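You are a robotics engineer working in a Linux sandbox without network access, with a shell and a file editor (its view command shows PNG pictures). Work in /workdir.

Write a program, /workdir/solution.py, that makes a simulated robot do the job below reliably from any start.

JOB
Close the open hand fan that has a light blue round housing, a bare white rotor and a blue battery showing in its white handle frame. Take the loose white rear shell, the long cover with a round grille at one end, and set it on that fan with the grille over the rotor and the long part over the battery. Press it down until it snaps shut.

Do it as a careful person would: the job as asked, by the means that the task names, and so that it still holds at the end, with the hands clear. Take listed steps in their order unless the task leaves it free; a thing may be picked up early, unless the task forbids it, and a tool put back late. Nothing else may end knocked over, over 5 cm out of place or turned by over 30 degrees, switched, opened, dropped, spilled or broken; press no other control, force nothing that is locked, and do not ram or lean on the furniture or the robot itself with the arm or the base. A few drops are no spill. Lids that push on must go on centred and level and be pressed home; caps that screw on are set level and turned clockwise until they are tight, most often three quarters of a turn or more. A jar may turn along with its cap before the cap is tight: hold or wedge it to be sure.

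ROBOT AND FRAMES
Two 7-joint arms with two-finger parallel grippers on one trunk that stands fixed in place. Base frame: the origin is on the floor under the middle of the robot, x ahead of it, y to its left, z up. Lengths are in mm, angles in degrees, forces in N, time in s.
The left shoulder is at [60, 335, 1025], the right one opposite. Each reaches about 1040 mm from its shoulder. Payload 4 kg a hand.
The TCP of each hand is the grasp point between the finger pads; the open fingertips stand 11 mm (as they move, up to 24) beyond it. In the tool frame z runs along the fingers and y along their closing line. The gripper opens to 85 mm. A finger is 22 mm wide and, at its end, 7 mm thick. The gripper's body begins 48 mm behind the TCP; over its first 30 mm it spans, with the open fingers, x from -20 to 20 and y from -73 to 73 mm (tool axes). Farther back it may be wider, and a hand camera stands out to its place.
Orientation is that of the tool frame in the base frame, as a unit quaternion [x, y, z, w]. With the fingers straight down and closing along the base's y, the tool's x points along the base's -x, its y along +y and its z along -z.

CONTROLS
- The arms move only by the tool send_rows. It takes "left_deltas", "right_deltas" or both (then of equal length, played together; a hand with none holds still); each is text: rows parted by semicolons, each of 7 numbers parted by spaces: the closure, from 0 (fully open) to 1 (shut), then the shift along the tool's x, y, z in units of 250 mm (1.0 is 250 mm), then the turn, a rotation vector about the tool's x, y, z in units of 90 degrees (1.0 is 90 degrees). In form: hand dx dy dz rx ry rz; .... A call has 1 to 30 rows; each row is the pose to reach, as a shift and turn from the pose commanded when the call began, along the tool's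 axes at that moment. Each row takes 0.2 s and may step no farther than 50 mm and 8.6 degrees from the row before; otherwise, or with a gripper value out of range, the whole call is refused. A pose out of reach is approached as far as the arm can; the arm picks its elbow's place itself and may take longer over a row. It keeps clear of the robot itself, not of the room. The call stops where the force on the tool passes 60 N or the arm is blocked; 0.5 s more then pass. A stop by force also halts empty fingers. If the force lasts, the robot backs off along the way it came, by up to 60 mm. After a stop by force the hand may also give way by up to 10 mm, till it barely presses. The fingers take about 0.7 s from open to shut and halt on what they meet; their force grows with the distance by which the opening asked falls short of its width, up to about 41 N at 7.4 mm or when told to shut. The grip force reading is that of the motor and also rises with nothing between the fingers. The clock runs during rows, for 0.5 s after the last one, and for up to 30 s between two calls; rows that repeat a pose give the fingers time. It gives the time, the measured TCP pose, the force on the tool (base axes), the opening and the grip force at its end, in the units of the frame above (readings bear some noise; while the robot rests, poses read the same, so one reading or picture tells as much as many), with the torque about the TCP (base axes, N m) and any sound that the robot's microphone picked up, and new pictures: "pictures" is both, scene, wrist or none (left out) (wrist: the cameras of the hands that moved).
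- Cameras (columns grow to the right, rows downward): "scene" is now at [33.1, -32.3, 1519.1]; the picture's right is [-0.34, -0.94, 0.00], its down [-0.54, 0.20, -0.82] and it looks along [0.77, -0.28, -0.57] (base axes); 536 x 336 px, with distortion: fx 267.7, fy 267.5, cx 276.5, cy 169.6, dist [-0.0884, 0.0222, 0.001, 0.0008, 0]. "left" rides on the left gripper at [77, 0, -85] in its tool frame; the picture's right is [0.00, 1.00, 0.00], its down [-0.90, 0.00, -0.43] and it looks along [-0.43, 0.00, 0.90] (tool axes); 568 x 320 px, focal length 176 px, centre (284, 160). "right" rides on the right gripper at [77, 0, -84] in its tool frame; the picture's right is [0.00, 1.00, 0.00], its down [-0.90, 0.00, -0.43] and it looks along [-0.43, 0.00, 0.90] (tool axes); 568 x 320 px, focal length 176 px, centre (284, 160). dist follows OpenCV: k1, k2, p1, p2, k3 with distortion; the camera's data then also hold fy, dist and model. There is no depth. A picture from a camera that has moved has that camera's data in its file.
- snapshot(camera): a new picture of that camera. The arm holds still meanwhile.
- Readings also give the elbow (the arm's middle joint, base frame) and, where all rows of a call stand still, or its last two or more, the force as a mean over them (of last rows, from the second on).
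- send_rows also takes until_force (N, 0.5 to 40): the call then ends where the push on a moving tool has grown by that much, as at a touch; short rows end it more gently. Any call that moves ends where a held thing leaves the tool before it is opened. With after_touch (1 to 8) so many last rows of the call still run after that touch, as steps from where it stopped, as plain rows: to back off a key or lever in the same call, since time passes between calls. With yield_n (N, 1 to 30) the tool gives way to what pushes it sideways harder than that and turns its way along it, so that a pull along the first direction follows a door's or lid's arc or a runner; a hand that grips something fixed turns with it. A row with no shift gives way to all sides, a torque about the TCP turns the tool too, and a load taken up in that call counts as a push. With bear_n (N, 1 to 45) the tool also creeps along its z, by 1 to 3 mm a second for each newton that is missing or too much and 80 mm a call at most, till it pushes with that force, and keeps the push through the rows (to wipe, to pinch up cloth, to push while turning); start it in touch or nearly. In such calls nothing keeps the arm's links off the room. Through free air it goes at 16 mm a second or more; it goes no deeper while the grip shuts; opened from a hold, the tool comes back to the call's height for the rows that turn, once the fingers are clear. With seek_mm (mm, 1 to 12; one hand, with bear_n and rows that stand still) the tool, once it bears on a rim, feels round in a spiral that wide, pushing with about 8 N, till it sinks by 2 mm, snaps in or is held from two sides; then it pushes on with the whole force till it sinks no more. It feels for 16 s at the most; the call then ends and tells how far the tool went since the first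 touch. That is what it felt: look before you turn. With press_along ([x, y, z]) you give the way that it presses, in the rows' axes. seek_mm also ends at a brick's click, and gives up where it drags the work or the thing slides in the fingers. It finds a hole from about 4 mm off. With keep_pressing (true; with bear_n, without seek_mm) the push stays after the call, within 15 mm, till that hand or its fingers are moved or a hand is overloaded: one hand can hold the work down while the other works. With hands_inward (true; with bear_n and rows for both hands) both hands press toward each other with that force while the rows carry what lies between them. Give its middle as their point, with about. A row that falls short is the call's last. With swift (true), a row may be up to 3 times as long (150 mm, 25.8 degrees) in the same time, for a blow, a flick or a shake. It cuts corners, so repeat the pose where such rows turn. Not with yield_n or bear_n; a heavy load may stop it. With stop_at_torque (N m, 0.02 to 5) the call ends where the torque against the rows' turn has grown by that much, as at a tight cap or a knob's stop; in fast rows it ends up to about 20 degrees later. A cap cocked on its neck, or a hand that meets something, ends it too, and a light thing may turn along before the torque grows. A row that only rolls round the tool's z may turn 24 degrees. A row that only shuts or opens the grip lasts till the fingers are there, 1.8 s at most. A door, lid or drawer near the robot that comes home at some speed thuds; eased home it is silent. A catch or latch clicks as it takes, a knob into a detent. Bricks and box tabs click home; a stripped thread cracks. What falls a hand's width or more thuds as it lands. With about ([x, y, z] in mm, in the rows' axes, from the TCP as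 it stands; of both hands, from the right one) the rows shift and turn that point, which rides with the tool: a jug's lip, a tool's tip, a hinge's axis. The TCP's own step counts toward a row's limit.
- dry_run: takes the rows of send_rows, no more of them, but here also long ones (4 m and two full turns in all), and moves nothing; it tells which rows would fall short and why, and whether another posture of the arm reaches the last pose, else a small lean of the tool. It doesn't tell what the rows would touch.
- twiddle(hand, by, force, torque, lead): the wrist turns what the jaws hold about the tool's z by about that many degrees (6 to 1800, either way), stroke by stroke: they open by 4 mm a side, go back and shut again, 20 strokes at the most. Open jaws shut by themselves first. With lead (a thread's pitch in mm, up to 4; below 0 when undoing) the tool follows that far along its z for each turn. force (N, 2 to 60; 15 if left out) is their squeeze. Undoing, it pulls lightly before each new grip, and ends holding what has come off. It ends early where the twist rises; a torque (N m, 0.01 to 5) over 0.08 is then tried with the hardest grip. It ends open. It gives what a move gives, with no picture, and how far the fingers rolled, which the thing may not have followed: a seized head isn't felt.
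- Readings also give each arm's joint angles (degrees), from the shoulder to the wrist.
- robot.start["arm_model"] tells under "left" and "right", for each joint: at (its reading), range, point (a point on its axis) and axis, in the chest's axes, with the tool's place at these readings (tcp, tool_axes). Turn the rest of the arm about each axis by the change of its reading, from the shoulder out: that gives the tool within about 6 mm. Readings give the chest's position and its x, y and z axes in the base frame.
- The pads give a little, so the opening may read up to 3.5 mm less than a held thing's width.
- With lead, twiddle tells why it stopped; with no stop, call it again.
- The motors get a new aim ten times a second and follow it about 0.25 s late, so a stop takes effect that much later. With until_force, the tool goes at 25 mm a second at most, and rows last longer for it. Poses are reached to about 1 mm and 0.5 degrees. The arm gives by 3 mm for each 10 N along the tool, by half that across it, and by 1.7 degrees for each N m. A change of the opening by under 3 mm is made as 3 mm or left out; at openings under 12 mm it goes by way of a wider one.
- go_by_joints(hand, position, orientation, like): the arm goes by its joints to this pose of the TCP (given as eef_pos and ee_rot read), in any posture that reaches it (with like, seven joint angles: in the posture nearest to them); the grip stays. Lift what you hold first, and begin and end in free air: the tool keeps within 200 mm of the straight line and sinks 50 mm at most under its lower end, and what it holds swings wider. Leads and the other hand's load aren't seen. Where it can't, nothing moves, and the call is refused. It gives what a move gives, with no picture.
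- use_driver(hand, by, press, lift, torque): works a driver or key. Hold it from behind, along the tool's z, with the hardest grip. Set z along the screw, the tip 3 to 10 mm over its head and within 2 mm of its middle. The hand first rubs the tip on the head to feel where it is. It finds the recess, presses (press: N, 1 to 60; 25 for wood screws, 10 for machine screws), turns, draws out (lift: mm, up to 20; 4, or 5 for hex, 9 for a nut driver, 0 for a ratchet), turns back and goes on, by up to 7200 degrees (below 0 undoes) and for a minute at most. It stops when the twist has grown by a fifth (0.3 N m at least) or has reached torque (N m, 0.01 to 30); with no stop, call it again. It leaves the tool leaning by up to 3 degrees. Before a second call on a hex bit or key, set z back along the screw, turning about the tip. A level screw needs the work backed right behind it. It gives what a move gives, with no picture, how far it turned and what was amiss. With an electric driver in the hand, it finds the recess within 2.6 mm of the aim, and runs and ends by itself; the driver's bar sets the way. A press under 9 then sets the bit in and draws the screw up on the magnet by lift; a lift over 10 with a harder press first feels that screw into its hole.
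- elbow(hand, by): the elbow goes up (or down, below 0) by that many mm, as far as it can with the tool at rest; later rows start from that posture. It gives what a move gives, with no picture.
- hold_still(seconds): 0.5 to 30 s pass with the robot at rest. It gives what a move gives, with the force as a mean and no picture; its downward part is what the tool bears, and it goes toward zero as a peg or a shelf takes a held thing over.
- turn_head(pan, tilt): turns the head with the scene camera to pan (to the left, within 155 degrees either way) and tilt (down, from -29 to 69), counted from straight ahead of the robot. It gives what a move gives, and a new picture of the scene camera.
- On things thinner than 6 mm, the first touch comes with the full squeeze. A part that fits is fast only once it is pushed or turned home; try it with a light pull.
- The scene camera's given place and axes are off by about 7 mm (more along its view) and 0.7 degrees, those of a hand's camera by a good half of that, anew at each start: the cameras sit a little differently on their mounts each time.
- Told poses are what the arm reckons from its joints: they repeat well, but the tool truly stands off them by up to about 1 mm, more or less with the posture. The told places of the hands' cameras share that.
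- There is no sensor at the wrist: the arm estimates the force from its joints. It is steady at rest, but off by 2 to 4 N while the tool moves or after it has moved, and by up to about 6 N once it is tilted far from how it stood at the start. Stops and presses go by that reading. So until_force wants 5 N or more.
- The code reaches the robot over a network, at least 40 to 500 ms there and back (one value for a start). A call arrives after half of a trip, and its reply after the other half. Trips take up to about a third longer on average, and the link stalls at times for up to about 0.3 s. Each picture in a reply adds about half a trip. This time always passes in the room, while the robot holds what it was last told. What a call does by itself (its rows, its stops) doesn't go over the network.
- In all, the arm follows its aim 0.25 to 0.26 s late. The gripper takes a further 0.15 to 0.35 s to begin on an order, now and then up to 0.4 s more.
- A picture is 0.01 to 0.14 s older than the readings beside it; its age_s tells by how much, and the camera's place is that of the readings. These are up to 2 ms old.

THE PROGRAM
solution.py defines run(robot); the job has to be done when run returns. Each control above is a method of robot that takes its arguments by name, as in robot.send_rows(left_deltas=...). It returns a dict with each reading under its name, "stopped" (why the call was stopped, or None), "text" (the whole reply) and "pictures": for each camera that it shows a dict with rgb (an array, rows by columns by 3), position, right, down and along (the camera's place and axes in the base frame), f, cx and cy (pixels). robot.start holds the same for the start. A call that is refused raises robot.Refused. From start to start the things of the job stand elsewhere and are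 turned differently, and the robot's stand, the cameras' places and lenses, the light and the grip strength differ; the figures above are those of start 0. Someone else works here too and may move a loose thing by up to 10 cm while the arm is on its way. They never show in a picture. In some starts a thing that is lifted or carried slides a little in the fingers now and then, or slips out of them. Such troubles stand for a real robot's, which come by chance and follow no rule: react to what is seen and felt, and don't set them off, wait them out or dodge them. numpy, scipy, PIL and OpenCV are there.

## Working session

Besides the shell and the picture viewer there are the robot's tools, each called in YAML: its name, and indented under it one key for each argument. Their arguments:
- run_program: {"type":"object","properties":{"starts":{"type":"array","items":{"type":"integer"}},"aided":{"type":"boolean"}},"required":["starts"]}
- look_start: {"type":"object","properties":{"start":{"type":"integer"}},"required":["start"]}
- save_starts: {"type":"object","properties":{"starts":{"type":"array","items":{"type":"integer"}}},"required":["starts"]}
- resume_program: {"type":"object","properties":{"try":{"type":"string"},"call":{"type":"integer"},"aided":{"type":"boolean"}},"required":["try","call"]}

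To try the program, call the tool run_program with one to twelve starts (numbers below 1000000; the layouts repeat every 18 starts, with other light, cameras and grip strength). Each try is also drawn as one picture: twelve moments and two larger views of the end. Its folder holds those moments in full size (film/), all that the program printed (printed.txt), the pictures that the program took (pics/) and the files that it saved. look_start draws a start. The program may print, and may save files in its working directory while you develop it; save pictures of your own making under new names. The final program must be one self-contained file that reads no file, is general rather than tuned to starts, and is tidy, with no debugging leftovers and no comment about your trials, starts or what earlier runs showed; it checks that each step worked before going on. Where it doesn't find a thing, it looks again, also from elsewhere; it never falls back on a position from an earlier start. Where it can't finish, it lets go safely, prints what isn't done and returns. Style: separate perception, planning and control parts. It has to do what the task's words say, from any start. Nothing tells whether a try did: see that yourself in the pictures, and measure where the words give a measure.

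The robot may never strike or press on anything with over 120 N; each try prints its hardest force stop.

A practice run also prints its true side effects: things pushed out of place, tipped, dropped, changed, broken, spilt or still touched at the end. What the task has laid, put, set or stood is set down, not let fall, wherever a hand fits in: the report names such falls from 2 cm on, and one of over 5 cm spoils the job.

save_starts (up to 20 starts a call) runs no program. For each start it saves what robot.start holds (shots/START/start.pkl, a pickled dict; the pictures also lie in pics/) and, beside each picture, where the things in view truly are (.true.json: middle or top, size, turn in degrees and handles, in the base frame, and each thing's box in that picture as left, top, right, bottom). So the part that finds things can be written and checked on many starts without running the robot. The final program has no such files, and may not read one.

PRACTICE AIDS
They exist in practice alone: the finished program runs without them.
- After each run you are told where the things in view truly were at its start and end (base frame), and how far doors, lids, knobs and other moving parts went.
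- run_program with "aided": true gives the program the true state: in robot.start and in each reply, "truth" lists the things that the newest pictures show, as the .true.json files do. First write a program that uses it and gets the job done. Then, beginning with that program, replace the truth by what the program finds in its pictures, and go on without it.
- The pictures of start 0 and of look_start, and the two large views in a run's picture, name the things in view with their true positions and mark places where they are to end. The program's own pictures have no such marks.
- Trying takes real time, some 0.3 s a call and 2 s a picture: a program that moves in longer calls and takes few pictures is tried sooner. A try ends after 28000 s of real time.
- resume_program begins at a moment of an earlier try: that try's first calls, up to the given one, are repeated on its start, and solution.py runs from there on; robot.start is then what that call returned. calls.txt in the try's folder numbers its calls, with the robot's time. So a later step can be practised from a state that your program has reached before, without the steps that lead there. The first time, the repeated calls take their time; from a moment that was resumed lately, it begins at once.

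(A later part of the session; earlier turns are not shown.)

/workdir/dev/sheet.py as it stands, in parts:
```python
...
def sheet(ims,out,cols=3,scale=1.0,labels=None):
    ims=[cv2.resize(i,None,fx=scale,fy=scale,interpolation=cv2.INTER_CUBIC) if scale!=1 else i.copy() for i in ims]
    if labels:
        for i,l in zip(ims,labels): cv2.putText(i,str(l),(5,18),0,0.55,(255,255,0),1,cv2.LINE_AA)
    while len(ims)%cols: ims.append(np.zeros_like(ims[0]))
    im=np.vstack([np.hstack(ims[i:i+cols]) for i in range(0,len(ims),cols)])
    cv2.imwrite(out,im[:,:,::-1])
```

View /workdir/dev/a.png

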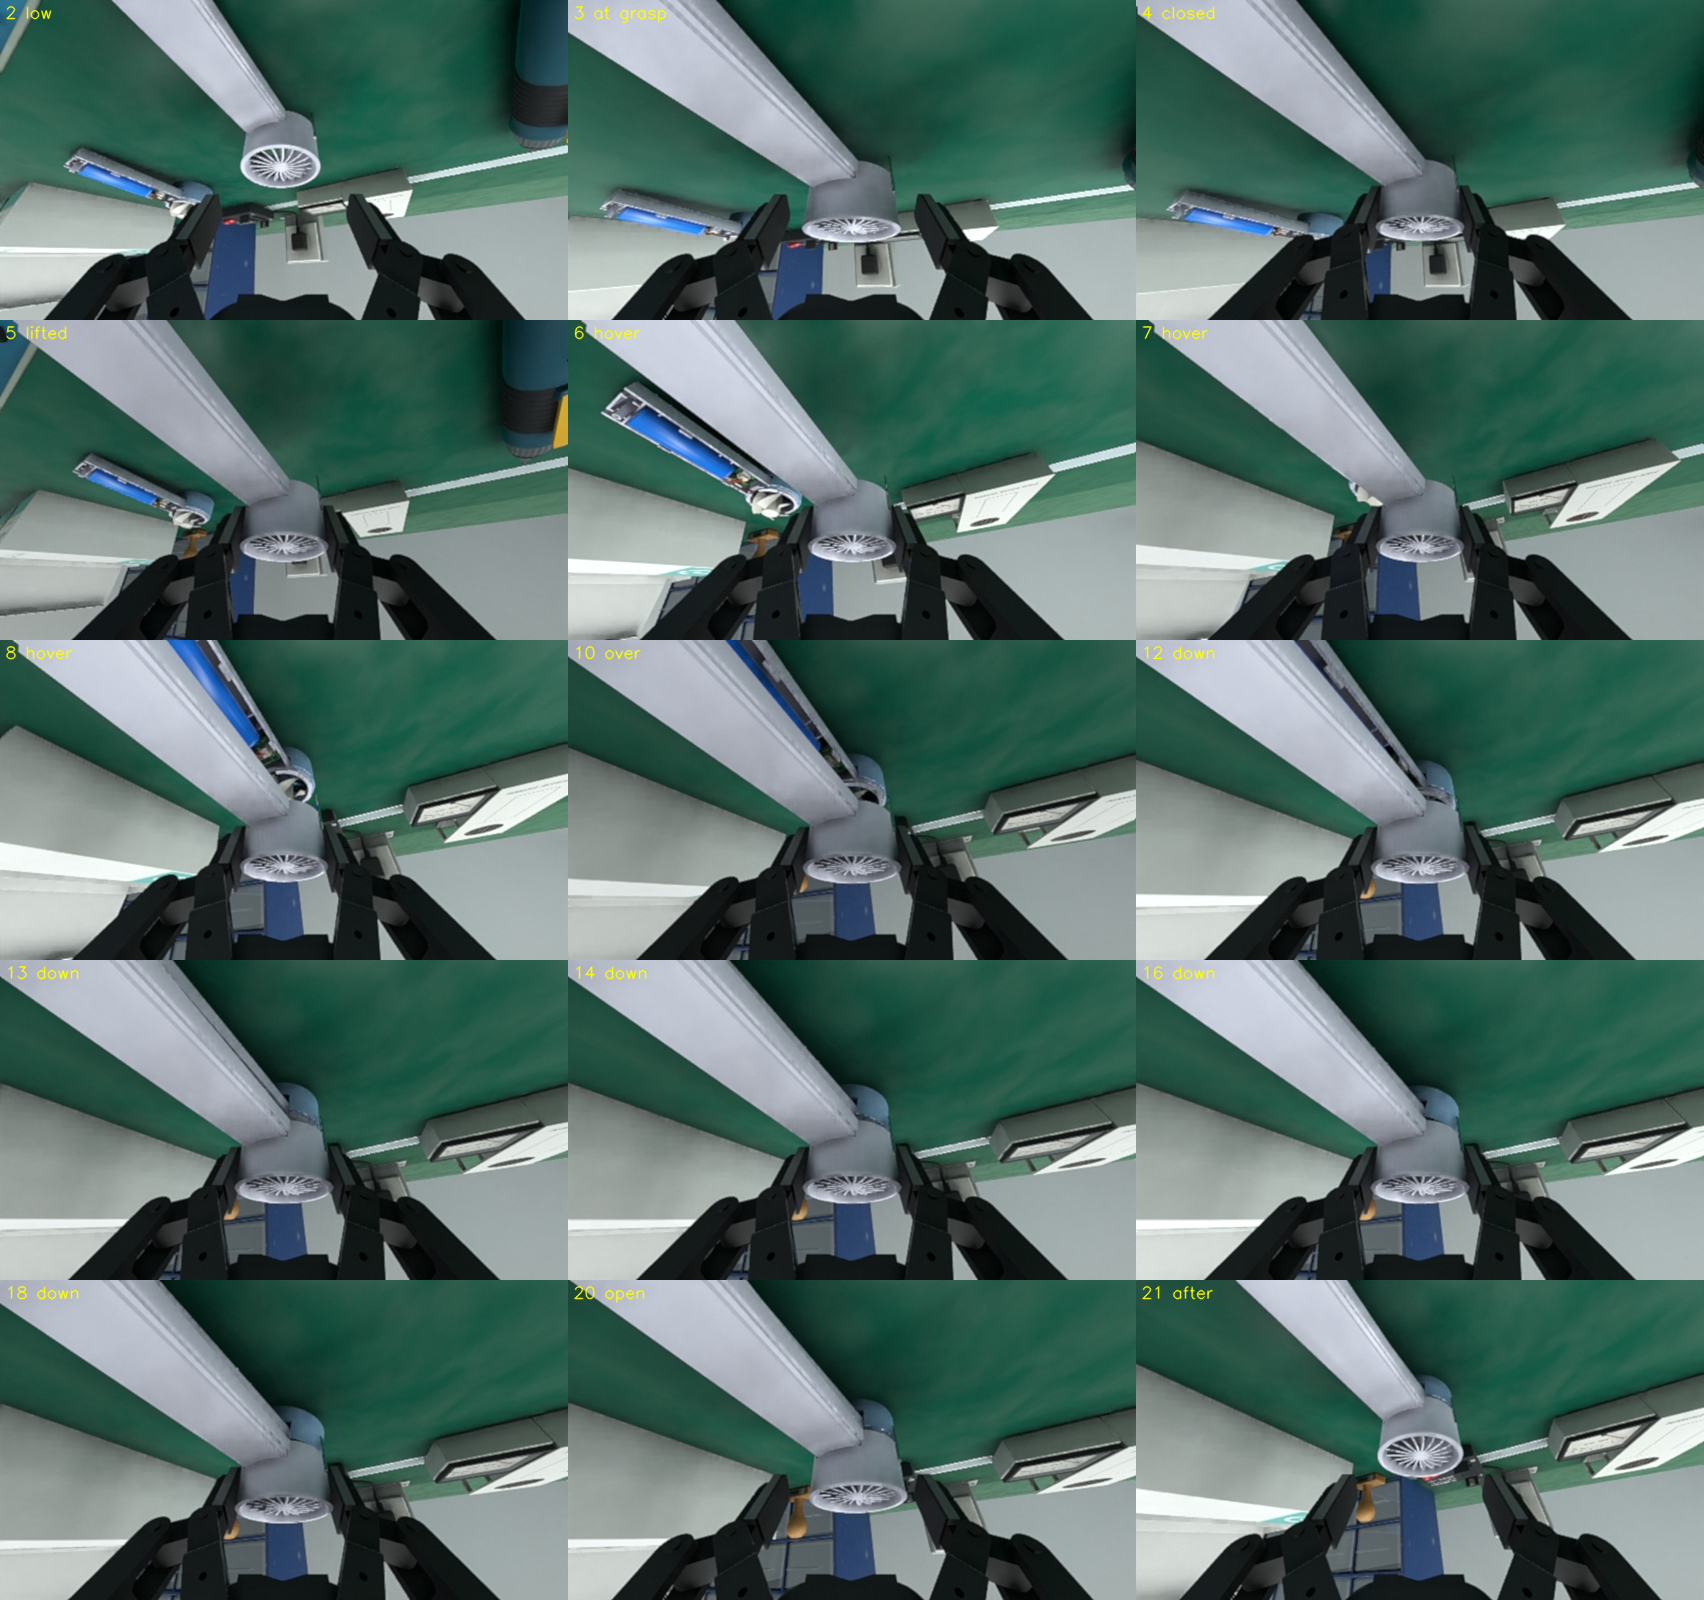

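View /workdir/runs/006_start2/film.png

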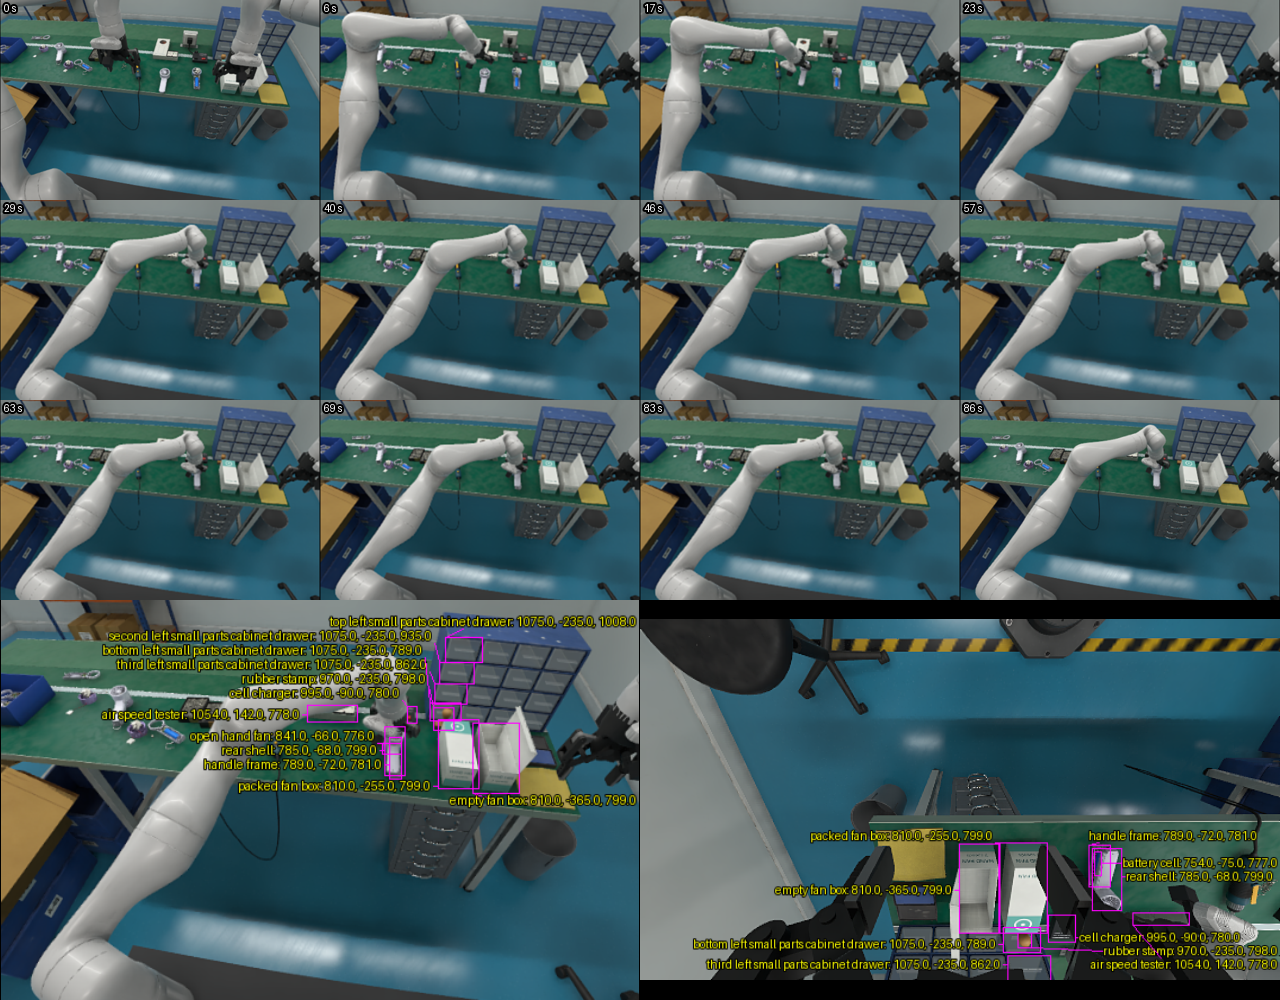

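```bash
cd /workdir && ls . dev runs && cat dev/core.py
```

```text
.:
dev
pics
runs
shots
solution.py
start0

dev:
a.png
b.png
bundle.pkl
bundle.py
core.py
ctl.py
dbg.py
exp3.py
exp4.py
explore1.py
explore2.py
geom.py
kin.py
lib.py
ov1.py
ov2.py
padtest.py
scenes0.png
scenes1.png
scenes2.png
sheet.py
t1.py

runs:
002_start1
003_start2
004_start2
005_start2
006_start2
import itertools
from dataclasses import dataclass, field

import cv2
import numpy as np
from scipy.ndimage import gaussian_filter, map_coordinates
from scipy.spatial.transform import Rotation


# ---------------------------------------------------------------- geometry

def frame(shift=(0, 0, 0), turn=None):
    pose = np.eye(4)
    pose[:3, 3] = shift
    if turn is not None:
        pose[:3, :3] = turn.as_matrix()
    return pose


def shifted(x=0.0, y=0.0, z=0.0):
    return frame((x, y, z))


def turned(axis, degrees):
    return frame(turn=Rotation.from_euler(axis, degrees, degrees=True))


def from_twist(twist):
    return frame(twist[:3], Rotation.from_rotvec(twist[3:6], degrees=True))


def to_twist(pose):
    return np.r_[pose[:3, 3], Rotation.from_matrix(pose[:3, :3]).as_rotvec(degrees=True)]


def inverse(pose):
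    return np.linalg.inv(pose)


def carry(pose, points):
    return np.asarray(points, float) @ pose[:3, :3].T + pose[:3, 3]


def heading(pose):
    return np.degrees(np.arctan2(pose[1, 0], pose[0, 0]))


def arc(radius, z, first=0.0, last=360.0, count=49):
    angles = np.radians(np.linspace(first, last, count))
    return np.c_[radius * np.cos(angles), radius * np.sin(angles), np.full(count, z)]


def cylinder(radius, bottom, top):
    return np.vstack([arc(radius, z, count=65)[:-1] for z in (bottom, top)])


def bar(first_x, last_x, half_profile):
    return np.array([(x, side * y, z) for x in (first_x, last_x)
                     for y, z in half_profile for side in (1, -1)], float)


def line(start, end, count=20):
    return np.linspace(start, end, count)


@dataclass
class Shape:
    solids: list = field(default_factory=list)
    screens: list = field(default_factory=list)
    creases: list = field(default_factory=list)
    height: float = 0.0
    tilt: float = 0.0

    def resting(self, x, y, bench, yaw):
        return shifted(x, y, bench + self.height) @ turned('z', yaw) @ turned('y', -self.tilt)


SHELL = Shape(
    solids=[np.vstack([cylinder(30.0, 32.9, 33.6), cylinder(29.3, 0.0, 1.0)]),
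            bar(-124.3, -20, [(17, 0), (17, 7), (14.9, 9.5), (12.8, 12)]),
            bar(-130.2, -120, [(10.4, 0), (10.4, 12.3)])],
    screens=[bar(-3, 3, [(31.5, -15), (31.5, 14)])],
    height=13.6, tilt=6.25)
FAN = Shape(
    solids=[cylinder(29.35, -25.5, 0.0), cylinder(27.0, 0.0, 3.6),
            bar(-130.2, -20, [(17, 0), (17, -8.8), (11.5, -12.8)])],
    screens=[cylinder(21.0, 4, 17.4), bar(-127, -52, [(9, 0), (4, 9)])],
    creases=[arc(23.15, 3.6, 160, -160)],
    height=28.9, tilt=7.3)


def pad_shape(opening):
    inner, tip = opening / 2, 11.0
    edges = []
    for side in (1, -1):
        y = side * inner
        for edge in (line((-11, y, -20), (-11, y, 7)), line((-8, y, tip), (8, y, tip), 12),
                     line((11, y + side * 1.3, 8), (11, y + side * 1.3, -22))):
            edges.append(edge[::-side])
    return Shape(creases=edges)


class View:
    def __init__(self, picture, tool):
        self.rgb = picture['rgb'].astype(np.float32)
        red, green, blue = np.moveaxis(self.rgb, 2, 0)
        self.luma = gaussian_filter(0.299 * red + 0.587 * green + 0.114 * blue, 0.5)
        self.greenness = gaussian_filter((green - 0.65 * red - 0.35 * blue) / (green + 15), 1.0)
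        axes = np.column_stack([picture['right'], picture['down'], picture['along']])
        self.told_camera = frame(picture['position'], Rotation.from_matrix(axes))
        self.tool = tool
        self.focal = picture['f']
        self.centre = np.array([picture['cx'], picture['cy']]) - 0.5
        self.size = np.array(self.luma.shape[::-1])

    def project(self, points):
        return points[..., :2] / np.maximum(points[..., 2:], 1.0) * self.focal + self.centre

    def sample(self, image, pixels):
        return map_coordinates(image, [pixels[..., 1], pixels[..., 0]], order=1, mode='nearest')

    def shows(self, pixels, border=3):
        return np.all((pixels > border) & (pixels < self.size - 1 - border), axis=-1)


def within(hull, pixels, margin):
    sides = np.roll(hull, -1, axis=0) - hull
    normals = np.c_[sides[:, 1], -sides[:, 0]]
    normals /= np.linalg.norm(normals, axis=1)[:, None] + 1e-9
    return (pixels @ normals.T - np.sum(hull * normals, axis=1)).max(axis=1) < margin


def hull_order(pixels):
    return cv2.convexHull(pixels.astype(np.float32), returnPoints=False)[:, 0]


def visible_edges(shape, view, in_camera, hidden=()):
    """Points on the shape's edges, their picture normals (bright to dark) and outline flags."""
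    def project(points):
        return view.project(carry(in_camera, points))

    rims = [solid[hull_order(project(solid))] for solid in shape.solids]
    screens = [project(screen)[hull_order(project(screen))] for screen in shape.screens]
    chains = [(np.vstack([rim, rim[:1]]), [project(other) for other in rims if other is not rim])
              for rim in rims] + [(crease, []) for crease in shape.creases]
    points, normals, on_outline = [], [], []
    for index, (chain, others) in enumerate(chains):
        steps = np.diff(project(chain), axis=0)
        lengths = np.linalg.norm(steps, axis=1) + 1e-9
        run = np.r_[0, np.cumsum(lengths)]
        at = np.linspace(0, run[-1], int(np.clip(run[-1] / 2.5, 4, 400)) + 2)[1:-1]
        piece = np.searchsorted(run, at) - 1
        share = ((at - run[piece]) / lengths[piece])[:, None]
        found = chain[piece] * (1 - share) + chain[piece + 1] * share
        pixels = project(found)
        keep = view.shows(pixels) & (carry(in_camera, found)[:, 2] > 20)
        for hull in others:
            keep &= ~within(hull, pixels, 0.3)
        for hull in screens:
            keep &= ~within(hull, pixels, 0.7)
        for hull in hidden:
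            keep &= ~within(hull, pixels, 2.5)
        points.append(found[keep])
        normals.append((steps[piece, ::-1] * (1, -1) / lengths[piece, None])[keep])
        on_outline.append(np.full(keep.sum(), index < len(rims)))
    return np.vstack(points), np.vstack(normals), np.concatenate(on_outline)


def covered(solids, view, in_camera):
    """The picture regions that these solids cover."""
    regions = [view.project(carry(in_camera, solid)) for solid in solids]
    return [pixels[hull_order(pixels)] for pixels in regions]


def find_edges(view, pixels, normals, on_outline, reach):
    """Offsets along the normals to the nearest bright-to-dark steps, and which were found."""
    steps = np.arange(-reach - 1, reach + 1.01, 0.25)
    rays = pixels[:, None] + steps[None, :, None] * normals[:, None]
    across = normals[:, None, ::-1] * (0.7, -0.7)
    profile = sum(view.sample(view.luma, rays + k * across) for k in (-1, 0, 1)) / 3
    drop, steps, rays = profile[:, :-4] - profile[:, 4:], steps[2:-2], rays[:, 2:-2]
    inner = view.sample(view.greenness, rays - 2.0 * normals[:, None])
    outer = view.sample(view.greenness, rays + 3.0 * normals[:, None])
    trust = np.where(on_outline[:, None], np.clip((outer - inner) / 0.1, 0, 1), 1.0)
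    score = drop * trust * np.exp(-0.5 * (steps / reach) ** 2)
    rows, last = np.arange(len(pixels)), len(steps) - 3
    best = np.clip(score.argmax(axis=1), 2, last)
    for _ in range(3):
        climb = np.argmax([drop[rows, best + k] for k in (-1, 0, 1)], axis=0) - 1
        best = np.clip(best + climb, 2, last)
    before, peak, after = (drop[rows, best + k] for k in (-2, 0, 2))
    bend = np.minimum(before - 2 * peak + after, -1e-6)
    offsets = steps[best] + np.clip(0.25 * (before - after) / bend, -0.5, 0.5)
    return offsets, (score.max(axis=1) > 6) & (np.abs(offsets) < reach)


@dataclass
class Fit:
    pose: np.ndarray
    support: float
    count: int
    sigma: np.ndarray = None
    bloom: float = 0.0


def fit_shape(shape, guess, sights, spread, reaches=(8, 5, 3, 2, 2), prior=None):
    """Moves the pose until the shape's edges lie on those of the pictures."""
    prior = guess if prior is None else prior
    state = np.r_[to_twist(inverse(prior) @ guess), 0.2]
    mean = np.r_[np.zeros(6), 0.2]
    stiffness = np.diag(1.0 / np.r_[spread, 0.15] ** 2)
    for reach in reaches:
        pose = prior @ from_twist(state)
        nudged = [prior @ from_twist(state + 0.01 * unit) for unit in np.eye(7)[:6]]
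        slopes, misses, found = [], [], []
        for view, to_camera, hidden in sights:
            points, normals, on_outline = visible_edges(shape, view, to_camera @ pose, hidden)
            pixels = view.project(carry(to_camera @ pose, points))
            moves = [np.sum((view.project(carry(to_camera @ other, points)) - pixels) * normals,
                            axis=1) / 0.01 for other in nudged]
            offsets, ok = find_edges(view, pixels, normals, on_outline, reach)
            slopes.append(np.column_stack(moves + [np.ones(len(points))]))
            misses.append(offsets - state[6])
            found.append(ok)
        slopes, misses, found = np.vstack(slopes), np.concatenate(misses), np.concatenate(found)
        step = np.zeros(7)
        for softness in np.geomspace(reach / 2, reach / 7, 12):
            weights = found / (1 + ((slopes @ step - misses) / softness) ** 2) / 0.6 ** 2
            normal = slopes.T @ (slopes * weights[:, None]) + stiffness
            step = np.linalg.solve(normal, slopes.T @ (weights * misses) + stiffness @ (mean - state))
        state += step
    close = found & (np.abs(slopes @ step - misses) < 0.7)
    return Fit(prior @ from_twist(state), close.sum() / max(len(close), 1), int(close.sum()),
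               np.sqrt(np.diag(np.linalg.inv(normal))), state[6])


def calibrate(views, opening):
    """The tool's pose in the hand camera's frame, from the open finger pads."""
    pads = pad_shape(opening)
    told = inverse(views[0].told_camera) @ views[0].tool
    points, normals, _ = visible_edges(pads, views[0], told)
    grid = np.array(list(itertools.product(np.arange(-13.5, 14, 1.5), repeat=3)))
    pixels = views[0].project(carry(told, points)[None] + grid[:, None])
    shade = np.log(gaussian_filter(np.mean([view.luma for view in views], axis=0), 0.8) + 20)
    contrast = views[0].sample(shade, pixels - 1.2 * normals) - views[0].sample(shade, pixels + 1.2 * normals)
    guess = frame(grid[np.clip(contrast, 0, 0.35).mean(axis=1).argmax()]) @ told
    return fit_shape(pads, guess, [(view, np.eye(4), ()) for view in views],
                     (6, 6, 6, 0.15, 0.15, 0.15), (3, 2, 2), prior=told)
```

```bash
cd /workdir && cat dev/ctl.py dev/exp4.py dev/kin.py dev/lib.py dev/dbg.py dev/sheet.py
```

```text
class Hand:
    def __init__(self, robot, side):
        self.robot, self.side = robot, side
        self.reply = robot.start
        self.closure = 0.0
        self.in_camera = None

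    def reading(self, name):
        return self.reply[f'{self.side}_{name}']

    @property
    def pose(self):
        return frame(self.reading('eef_pos'), Rotation.from_quat(self.reading('ee_rot')))

    def send(self, twists, **options):
        rows = '; '.join(' '.join(f'{value:.6f}' for value in
                                  (self.closure, *(twist[:3] / 250), *(twist[3:] / 90)))
                         for twist in twists)
        self.reply = self.robot.send_rows(**{f'{self.side}_deltas': rows}, **options)
        return self.reply

    def move(self, goal, step=30.0, swing=6.0, rest=1, **options):
        while True:
            twist = to_twist(inverse(self.pose) @ goal)
            count = int(np.ceil(max(np.linalg.norm(twist[:3]) / step, np.linalg.norm(twist[3:]) / swing, 1)))
            rows = [twist * k / count for k in range(1, count + 1)] + [twist] * rest
            if len(rows) <= 30:
                return self.send(rows, **options)
            self.send(rows[:28])

    def look(self):
        reply = self.robot.snapshot(camera=self.side)
        return View(reply['pictures'][self.side], self.pose)

    def to_camera(self, view):
        return self.in_camera @ inverse(view.tool)


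DOWN = frame(turn=Rotation.from_quat([0, 1, 0, 0]))


def grip_pose(lean, x=-47.0, z=0.0):
    """The tool in the shell's frame; the lowest corner of the fingertips lies at height z."""
    return shifted(x, 0, z + 11 * np.sin(np.radians(lean))) @ turned('y', -lean) @ DOWN @ shifted(z=-23.2)


def finger_boxes(opening):
    return [np.array([(x, s * y, z) for x in (-11.5, 11.5) for y, z in ((opening / 2, 24), (opening / 2 + 8, 24), (opening / 2, -30), (opening / 2 + 25, -30))], float) for s in (1, -1)]


def cyl_grip(azimuth, lean, z=6.0):
    return shifted(0, 0, z) @ turned('z', azimuth) @ turned('y', -lean) @ DOWN @ shifted(z=-19.3)


import pickle
np.set_printoptions(precision=2,suppress=True,linewidth=200)
def pr(tag,f):
    print(tag,f.pose[:3,3],Rotation.from_matrix(f.pose[:3,:3]).as_euler('ZYX',degrees=True),round(f.support,2),f.count,f.sigma)
def show(tag,h):
    r=h.reply
    print(tag,r['t'],h.reading('eef_pos'),h.reading('contact_force'),h.reading('moment'),h.reading('opening'),h.reading('grip_force'),r['stopped'],[ (k,r[k]) for k in r if 'sound' in k or 'heard' in k])

def run(robot):
    th={t['name']:t for t in robot.start['truth']}
    c=th['rear shell']['centre']; shell=SHELL.resting(c[0]+50.5,c[1],760,0)
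    c=th['handle frame']['centre']; fan=FAN.resting(c[0]+50.5,c[1]+2,760,2)
    H=Hand(robot,'left'); O=Hand(robot,'right')
    log=[]
    def look(tag):
        r=robot.snapshot(camera=H.side); log.append((tag,r['pictures'][H.side],H.pose,H.reading('opening'))); return View(r['pictures'][H.side],H.pose)
    O.move(frame([500,-400,1050])@DOWN)
    G=cyl_grip(-28,29,10)
    v0=look('start')
    H.move(shifted(z=110)@shell@G); v1=look('high')
    H.move(shifted(z=45)@shell@G); v2=look('low')
    f=calibrate([v0,v1,v2],H.reading('opening')); H.in_camera=f.pose; pr('cal',f)
    f=fit_shape(SHELL,shell,[(v,H.to_camera(v),covered(finger_boxes(85),v,H.in_camera)) for v in (v1,v2)],(20,20,20,.3,.3,10)); pr('shell',f); shell=f.pose
    H.move(shell@G,step=8,rest=2); show('at grasp',H); print(to_twist(inverse(shell@G)@H.pose))
    v=look('at grasp')
    f=fit_shape(SHELL,shell,[(v,H.to_camera(v),covered(finger_boxes(85),v,H.in_camera))],(20,20,20,.3,.3,10)); pr('shell',f); shell=f.pose
    held=inverse(H.pose)@shell
    H.closure=1.0; H.send([np.zeros(6)]*3); show('closed',H)
    def inhand(tag,held):
        v=look(tag); f=fit_shape(SHELL,held,[(v,H.in_camera,covered(finger_boxes(58),v,H.in_camera))],(5,5,5,2,2,2)); print(tag,to_twist(G@f.pose),round(f.support,2),f.count,f.sigma)
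        return v,f.pose
    v,held=inhand('closed',held)
    H.move(shifted(z=60)@shell@G,step=12); show('lifted',H)
    v,held=inhand('lifted',held)
    vs=[]
    for y in (100,50):
        H.move(fan@shifted(0,y,40)@inverse(held),step=20); v,held=inhand('hover',held); vs.append((v,held))
    def ff(vs): return fit_shape(FAN,fan,[(v,H.to_camera(v),covered(finger_boxes(58),v,H.in_camera)+covered(SHELL.solids,v,H.in_camera@hd)) for v,hd in vs],(20,20,20,.3,.3,10))
    f=ff(vs); pr('fan',f); fan=f.pose
    H.move(fan@shifted(0,0,40)@inverse(held),step=20); v,held=inhand('hover',held); vs.append((v,held))
    for a in vs: pr('fan1',ff([a]))
    p0=H.pose; acc=np.zeros(6)
    for d in [(0,0,0)]*2+[(0,.3,0)]*4+[(0,-.3,0)]*4+[(.3,0,0)]*3+[(-.3,0,0)]*3+[(0,0,-2)]*3+[(0,0,2)]*3+[(0,2,0),(0,-2,0)]:
        t=np.r_[d,0,0,0]; H.send([t,t]); acc+=t; print(d,to_twist(inverse(p0)@H.pose)-acc)
    for z in (30,22):
        H.move(fan@shifted(0,0,z)@inverse(held),step=6); print(to_twist(inverse(fan)@H.pose@held))
        v,held=inhand('over',held); pr('fan1',ff([(v,held)]))
    for k in range(17):
        H.send([np.r_[inverse(H.pose)[:3,:3]@-fan[:3,2]*2,0,0,0]]*3); print(k,to_twist(inverse(fan)@H.pose@held)); show('press',H); 
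        if k%2: look('down')
        if 'click' in H.reply['text']: print(H.reply['text'])
        if H.reading('contact_force')[2]>30: break
    inhand('pressed',held)
    H.closure=0.; H.send([np.zeros(6)]*3); show('open',H); look('open')
    H.move(shifted(z=50)@H.pose,step=10); look('after')
    pickle.dump((log,fan,held,H.in_camera),open('log.pkl','wb'))
import numpy as np
from scipy.spatial.transform import Rotation as Rot
from scipy.optimize import least_squares
class Kin:
    def __init__(s,start,hand):
        m=start['arm_model'][hand]
        s.at=np.array(m['at']); s.rng=np.array(m['range']); s.pt=np.array(m['point']); s.ax=np.array(m['axis'])
        s.ax/=np.linalg.norm(s.ax,axis=1)[:,None]
        s.tcp=np.array(m['tcp']); s.Rt=np.array(m['tool_axes']).T
        s.c=np.array(start['chest position']); s.C=np.array(start['chest axes']).T
    def fk(s,q,all=False):
        R=np.eye(3); t=np.zeros(3); pts=[]
        for i in range(7):
            pts.append(s.c+s.C@(R@s.pt[i]+t))
            Ri=Rot.from_rotvec(s.ax[i]*(q[i]-s.at[i]),degrees=True).as_matrix()
            t=t+R@(s.pt[i]-Ri@s.pt[i]); R=R@Ri
        p=s.c+s.C@(R@s.tcp+t); M=s.C@R@s.Rt
        return (p,M,pts) if all else (p,M)
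    def ik(s,p,R,q0=None):
        q0=s.at if q0 is None else q0
        Rm=R.as_matrix()
        def f(q):
            a,M=s.fk(q)
            return np.r_[a-p,Rot.from_matrix(M.T@Rm).as_rotvec(degrees=True)*3,(q-q0)*0.003]
        r=least_squares(f,np.clip(q0,s.rng[:,0]+1,s.rng[:,1]-1),bounds=(s.rng[:,0],s.rng[:,1]))
        return r.x,np.linalg.norm(r.fun[:6])
import numpy as np, pickle
from scipy.spatial.transform import Rotation as Rot

def pose_of(r, hand):
    return np.array(r[hand+'_eef_pos'], float), Rot.from_quat(r[hand+'_ee_rot'])

def down(yaw=0.0, pitch=0.0, roll=0.0):
    return Rot.from_euler('z', yaw, degrees=True)*Rot.from_euler('y', pitch, degrees=True)*Rot.from_euler('x', roll, degrees=True)*Rot.from_quat([0,1,0,0])

class Arm:
    def __init__(s, robot, hand):
        s.robot, s.hand, s.last, s.grip = robot, hand, robot.start, 0.0
    def pose(s): return pose_of(s.last, s.hand)
    def rows(s, p, R, step=40., ang=7.5, n=None):
        p0,R0 = s.pose()
        d = R0.inv().apply(np.array(p)-p0); rv=(R0.inv()*R).as_rotvec(degrees=True)
        n = n or max(1,int(np.ceil(max(np.linalg.norm(d)/step, np.linalg.norm(rv)/ang))))
        return [[s.grip,*(d*k/n/250),*(rv*k/n/90)] for k in range(1,n+1)]
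    def send(s, rows, **kw):
        txt='; '.join(' '.join('%.5f'%v for v in r) for r in rows)
        s.last=s.robot.send_rows(**{s.hand+'_deltas':txt},**kw)
        return s.last
    def move(s,p,R,step=40.,ang=7.5,hold=1,**kw):
        for _ in range(4):
            rows=s.rows(p,R,step,ang)
            if len(rows)+hold<=30: return s.send(rows+[rows[-1]]*hold,**kw)
            s.send(rows[:28])
def cam_pose(target, dist, R):
    """TCP so that the camera looks at target from dist."""
    along=R.apply([-0.43,0,0.903]); c=np.array(target)-dist*along
    return c-R.apply([77,0,-85])
def tool(yaw,lean,flip=False,roll=0.0):
    R=down(yaw,-lean,roll)
    return R*Rot.from_euler('z',180,degrees=True) if flip else R
def from_cam(c,R): return np.array(c,float)-R.apply([77,0,-85])
import sys; sys.path.insert(0,'/workdir/dev')
import pickle, numpy as np, cv2
from sheet import sheet
np.set_printoptions(precision=2,suppress=True,linewidth=200)
def draw(M,view,items,scale=3,gamma=0.8):
    im=cv2.resize((255*(view.rgb/255.)**gamma).astype(np.uint8),None,fx=scale,fy=scale,interpolation=cv2.INTER_CUBIC)
    for shape,inc,hid in items:
        P,n,o=M.visible_edges(shape,view,inc,hid); uv=view.project(M.carry(inc,P))
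        off,ok=M.find_edges(view,uv,n,o,2)
        for u,k,f in zip(uv,ok,off):
            cv2.circle(im,tuple(np.round(((u+.5)*scale-.5)*8).astype(int)),9,(255,255,0) if k and abs(f-.2)<.7 else (255,0,0),-1,cv2.LINE_AA,3)
    return im
import sys,pickle,cv2,numpy as np
def sheet(ims,out,cols=3,scale=1.0,labels=None):
    ims=[cv2.resize(i,None,fx=scale,fy=scale,interpolation=cv2.INTER_CUBIC) if scale!=1 else i.copy() for i in ims]
    if labels:
        for i,l in zip(ims,labels): cv2.putText(i,str(l),(5,18),0,0.55,(255,255,0),1,cv2.LINE_AA)
    while len(ims)%cols: ims.append(np.zeros_like(ims[0]))
    im=np.vstack([np.hstack(ims[i:i+cols]) for i in range(0,len(ims),cols)])
    cv2.imwrite(out,im[:,:,::-1])
```

```bash
cd /workdir && ls runs/006_start2 runs/006_start2/* | head -80; cat runs/006_start2/printed.txt | head -120
```

```text
runs/006_start2/calls.txt
runs/006_start2/film.png
runs/006_start2/log.pkl
runs/006_start2/printed.txt
runs/006_start2/solution.py

runs/006_start2:
calls.txt
film
film.png
log.pkl
pics
printed.txt
solution.py

runs/006_start2/film:
00_0s.png
01_6s.png
02_17s.png
03_23s.png
04_29s.png
05_40s.png
06_46s.png
07_57s.png
08_63s.png
09_69s.png
10_83s.png
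11_86s.png

runs/006_start2/pics:
000_left.json
000_left.png
000_right.json
000_right.png
000_scene.json
000_scene.png
002_left.json
002_left.png
005_left.json
005_left.png
007_left.json
007_left.png
009_left.json
009_left.png
012_left.json
012_left.png
015_left.json
015_left.png
017_left.json
017_left.png
019_left.json
019_left.png
022_left.json
022_left.png
053_left.json
053_left.png
055_left.json
055_left.png
058_left.json
058_left.png
062_left.json
062_left.png
066_left.json
066_left.png
069_left.json
069_left.png
073_left.json
073_left.png
076_left.json
076_left.png
080_left.json
080_left.png
083_left.json
083_left.png
085_left.json
085_left.png
088_left.json
088_left.png
090_left.json
090_left.png
cal [  0.02  34.29 108.2 ] [-90.25  25.45  -0.24] 0.95 228 [0.06 0.05 0.18 0.09 0.14 0.12 0.05]
shell [785.39 118.72 773.24] [-0.09 -6.13 -0.15] 0.86 305 [0.23 0.14 0.22 0.24 0.15 0.12 0.07]
at grasp 11.0 [774.7, 123.0, 799.3] [0.7, 1.8, -1.0] [-0.22, -0.16, -0.15] 85.2 0.1 None []
[-0.49  0.01  0.06  0.12 -0.17 -0.09]
shell [783.48 119.68 774.48] [ 0.3  -6.64 -0.24] 0.93 285 [0.33 0.19 0.17 0.23 0.07 0.09 0.11]
closed 13.6 [774.8, 123.0, 800.9] [0.8, 0.7, 0.5] [-0.08, -0.2, -0.13] 54.0 24.5 None []
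closed [ 7.98 -1.88 -2.32 -1.93 -0.91 -1.14] 0.86 203 [2.07 0.52 0.48 0.71 0.17 0.15 0.13]
lifted 16.6 [772.6, 124.6, 859.1] [0.3, 1.0, -2.1] [-0.21, -0.34, -0.13] 54.0 24.6 None []
lifted [10.13 -2.88 -2.62 -3.22 -2.45 -1.41] 0.8 193 [1.16 0.34 0.34 0.64 0.13 0.12 0.13]
hover [12.05 -3.4  -3.01 -3.74 -2.22 -1.6 ] 0.8 189 [2.17 0.46 0.59 0.74 0.21 0.16 0.14]
hover [ 8.04 -3.05 -2.45 -2.88 -2.53 -1.56] 0.83 191 [1.32 0.33 0.39 0.64 0.14 0.13 0.13]
fan [838.13 -70.02 790.47] [ 2.02 -7.41 -0.15] 0.82 94 [0.11 0.71 0.63 0.29 0.22 0.26 0.1 ]
hover [ 9.11 -2.42 -2.58 -3.6  -2.67 -1.04] 0.64 153 [0.93 0.32 0.33 0.63 0.15 0.19 0.13]
fan1 [837.97 -65.7  793.75] [ 2.29 -7.44 -0.18] 0.82 89 [0.11 0.7  0.59 0.29 0.23 0.26 0.1 ]
fan1 [837.2  -70.49 790.18] [ 2.26 -7.41 -0.19] 0.75 3 [10.33 12.88 11.45  0.3   0.3   9.81  0.15]
fan1 [837.23 -70.43 790.34] [ 2.31 -7.4  -0.16] 0.8 78 [1.23 0.36 1.51 0.29 0.3  0.18 0.15]
(0, 0, 0) [-0.25  0.16 -0.3  -0.02 -0.11  0.  ]
(0, 0, 0) [-0.25  0.16 -0.3  -0.02 -0.11  0.  ]
(0, 0.3, 0) [-0.21 -0.04 -0.32 -0.02 -0.11  0.  ]
(0, 0.3, 0) [-0.63 -0.02  0.57 -0.02 -0.11  0.  ]
(0, 0.3, 0) [-0.38  0.8   0.05  0.    0.    0.  ]
(0, 0.3, 0) [-0.47  0.2  -0.04 -0.02 -0.11  0.  ]
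(0, -0.3, 0) [-0.47  0.5  -0.04 -0.02 -0.11  0.  ]
(0, -0.3, 0) [-0.47  0.8  -0.04 -0.02 -0.11  0.  ]
(0, -0.3, 0) [-0.35 -0.06 -0.11 -0.02 -0.11  0.  ]
(0, -0.3, 0) [-0.53  0.29 -0.23 -0.02 -0.11  0.  ]
(0.3, 0, 0) [-0.83  0.29 -0.23 -0.02 -0.11  0.  ]
(0.3, 0, 0) [-1.13  0.29 -0.23 -0.02 -0.11  0.  ]
(0.3, 0, 0) [-0.27 -0.14  0.07  0.    0.    0.  ]
(-0.3, 0, 0) [-0.79 -0.01  0.12  0.    0.    0.  ]
(-0.3, 0, 0) [-0.65  0.24 -0.11 -0.02 -0.11  0.  ]
(-0.3, 0, 0) [-0.35  0.24 -0.11 -0.02 -0.11  0.  ]
(0, 0, -2) [-0.75 -0.21 -0.51 -0.02 -0.11  0.  ]
(0, 0, -2) [-0.44  0.4  -0.66 -0.02 -0.11  0.  ]
(0, 0, -2) [-0.75  0.25 -0.37 -0.02 -0.11  0.  ]
(0, 0, 2) [-0.53  0.53 -0.12  0.    0.    0.  ]
(0, 0, 2) [-0.82 -0.11 -0.1   0.    0.    0.  ]
(0, 0, 2) [-0.38  0.2   0.26  0.    0.    0.  ]
(0, 2, 0) [-0.62  0.76 -0.17  0.    0.    0.  ]
(0, -2, 0) [-0.57 -0.02 -0.24 -0.02 -0.11  0.  ]
[-0.08 -0.47 29.28 -0.11  0.45 -0.29]
over [ 2.27  0.08  0.28 -2.38 -2.04  0.09] 0.74 176 [1.72 0.38 0.47 0.62 0.16 0.18 0.12]
fan1 [837.28 -70.83 790.42] [ 2.19 -7.4  -0.14] 0.83 85 [1.1  0.35 1.32 0.29 0.3  0.17 0.15]
[ 0.29  0.74 22.21 -0.09 -0.26  0.32]
over [-0.23  0.64  0.77 -1.72 -2.19  0.23] 0.88 215 [0.95 0.27 0.3  0.53 0.09 0.11 0.12]
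fan1 [836.78 -70.56 791.02] [ 2.24 -7.4  -0.14] 0.85 95 [0.97 0.35 1.14 0.29 0.3  0.18 0.15]
0 [-2.56  1.28 20.83  0.57 -0.41  0.44]
press 55.7 [822.2, -66.5, 836.1] [0.9, 2.0, -1.0] [-0.22, -0.04, -0.11] 59.6 26.7 None []
1 [-2.67  1.08 18.52  0.57 -0.41  0.44]
press 57.0 [822.4, -66.7, 833.8] [0.9, 3.3, -1.6] [-0.36, 0.0, -0.18] 59.6 26.8 None []
2 [-2.98  1.18 16.85  0.57 -0.41  0.44]
press 58.7 [822.3, -66.6, 832.1] [1.5, 1.6, -0.8] [-0.16, 0.05, -0.1] 59.6 26.8 None []
3 [-2.27  1.26 14.54  0.57 -0.41  0.44]
press 60.0 [823.3, -66.5, 829.9] [0.9, 1.8, -1.1] [-0.25, 0.04, -0.17] 59.6 26.7 None []
4 [-2.49  1.06 12.95  0.57 -0.41  0.44]
press 61.7 [823.3, -66.7, 828.3] [-0.2, 1.9, -0.6] [-0.26, -0.11, -0.1] 59.6 26.5 None []
5 [-2.19  1.13 12.15  0.49 -0.62  0.56]
press 63.0 [823.6, -66.6, 827.5] [1.1, 1.1, 1.8] [-0.29, -0.06, -0.06] 59.6 26.5 None []
6 [-2.05  1.08 11.4   0.43 -0.49  0.43]
press 64.7 [823.9, -66.6, 826.8] [1.7, 0.9, 2.2] [-0.28, -0.06, 0.0] 59.6 26.8 None []
7 [-2.18 -0.24 11.24  0.18 -0.57  0.37]
press 66.0 [823.8, -67.8, 826.6] [1.2, 1.0, 4.0] [-0.34, 0.03, 0.01] 59.6 26.7 None []
8 [-1.85 -0.46 10.9  -0.06 -0.5   0.45]
press 67.7 [824.2, -67.9, 826.3] [0.3, 0.6, 6.1] [-0.38, 0.07, 0.0] 59.6 26.6 None []
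9 [-1.37 -0.89 10.35  0.18 -0.68  0.16]
press 69.0 [824.7, -68.4, 825.8] [-0.1, 1.1, 7.2] [-0.53, 0.06, -0.1] 59.6 26.9 None []
10 [-0.91 -0.86 10.09  0.08 -0.65  0.14]
press 70.7 [825.2, -68.3, 825.6] [-0.4, 1.2, 8.2] [-0.58, 0.13, -0.1] 59.6 26.4 None []
11 [-0.52 -1.17  9.81 -0.13 -0.48  0.21]
press 72.0 [825.7, -68.5, 825.4] [-0.4, 0.9, 9.8] [-0.61, 0.2, -0.09] 59.6 26.6 None []
12 [-0.09 -1.59  9.56 -0.35 -0.42  0.17]
press 73.6 [826.2, -68.8, 825.2] [0.2, 1.2, 10.7] [-0.76, 0.34, -0.13] 59.6 27.0 None []
13 [ 0.23 -1.51  9.33 -0.38 -0.53  0.18]
press 75.0 [826.5, -68.7, 825.0] [0.0, 0.2, 11.1] [-0.79, 0.26, -0.12] 59.6 26.4 None []
14 [ 0.8  -1.49  9.38 -0.3  -0.66  0.2 ]
press 76.6 [827.0, -68.7, 825.1] [-1.1, 0.9, 12.9] [-0.78, 0.24, -0.13] 59.6 27.1 None []
15 [ 1.38 -1.39  9.16 -0.49 -0.87  0.29]
press 78.0 [827.5, -68.5, 824.9] [-1.2, 1.3, 14.6] [-0.79, 0.18, -0.13] 59.6 26.7 None []
16 [ 2.38 -1.34  8.65 -0.51 -1.02  0.16]
press 79.6 [828.5, -68.4, 824.5] [-1.8, 1.9, 16.0] [-0.83, 0.12, -0.14] 59.6 26.9 None []
pressed [-32.19   9.45   6.6    1.83  -3.57   4.16] 0.78 130 [0.37 0.18 0.16 0.45 0.14 0.17 0.14]
open 82.8 [828.4, -68.2, 825.2] [0.2, 1.8, -2.5] [-0.32, -0.16, -0.01] 85.2 0.1 None []
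```

View /workdir/start0/pics/000_scene.png

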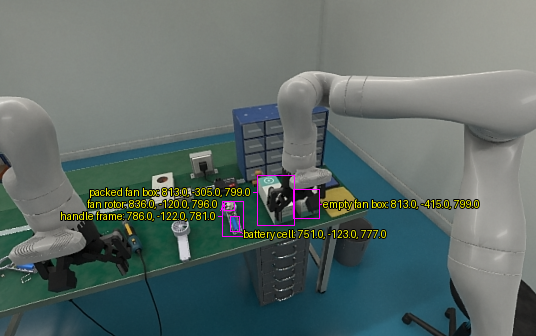

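```bash
cd /workdir/dev && cat > t2.py <<'E'
import pickle,numpy as np
from sheet import sheet
log,fan,held,inc=pickle.load(open('../runs/006_start2/log.pkl','rb'))
print([ (i,l[0],l[3]) for i,l in enumerate(log)])
idx=[2,3,4,5,8,9,10,13,18]
sheet([log[i][1]['rgb'] for i in idx],'a.png',3,1.0,[f'{i} {log[i][0]}' for i in idx])
E
python t2.py
```

```text
[(0, 'start', 85.2), (1, 'high', 85.2), (2, 'low', 85.2), (3, 'at grasp', 85.2), (4, 'closed', 54.0), (5, 'lifted', 54.0), (6, 'hover', 54.0), (7, 'hover', 54.0), (8, 'hover', 54.0), (9, 'over', 59.6), (10, 'over', 59.6), (11, 'down', 59.6), (12, 'down', 59.6), (13, 'down', 59.6), (14, 'down', 59.6), (15, 'down', 59.6), (16, 'down', 59.6), (17, 'down', 59.6), (18, 'down', 59.6), (19, 'pressed', 59.6), (20, 'open', 85.2), (21, 'after', 85.2)]
```

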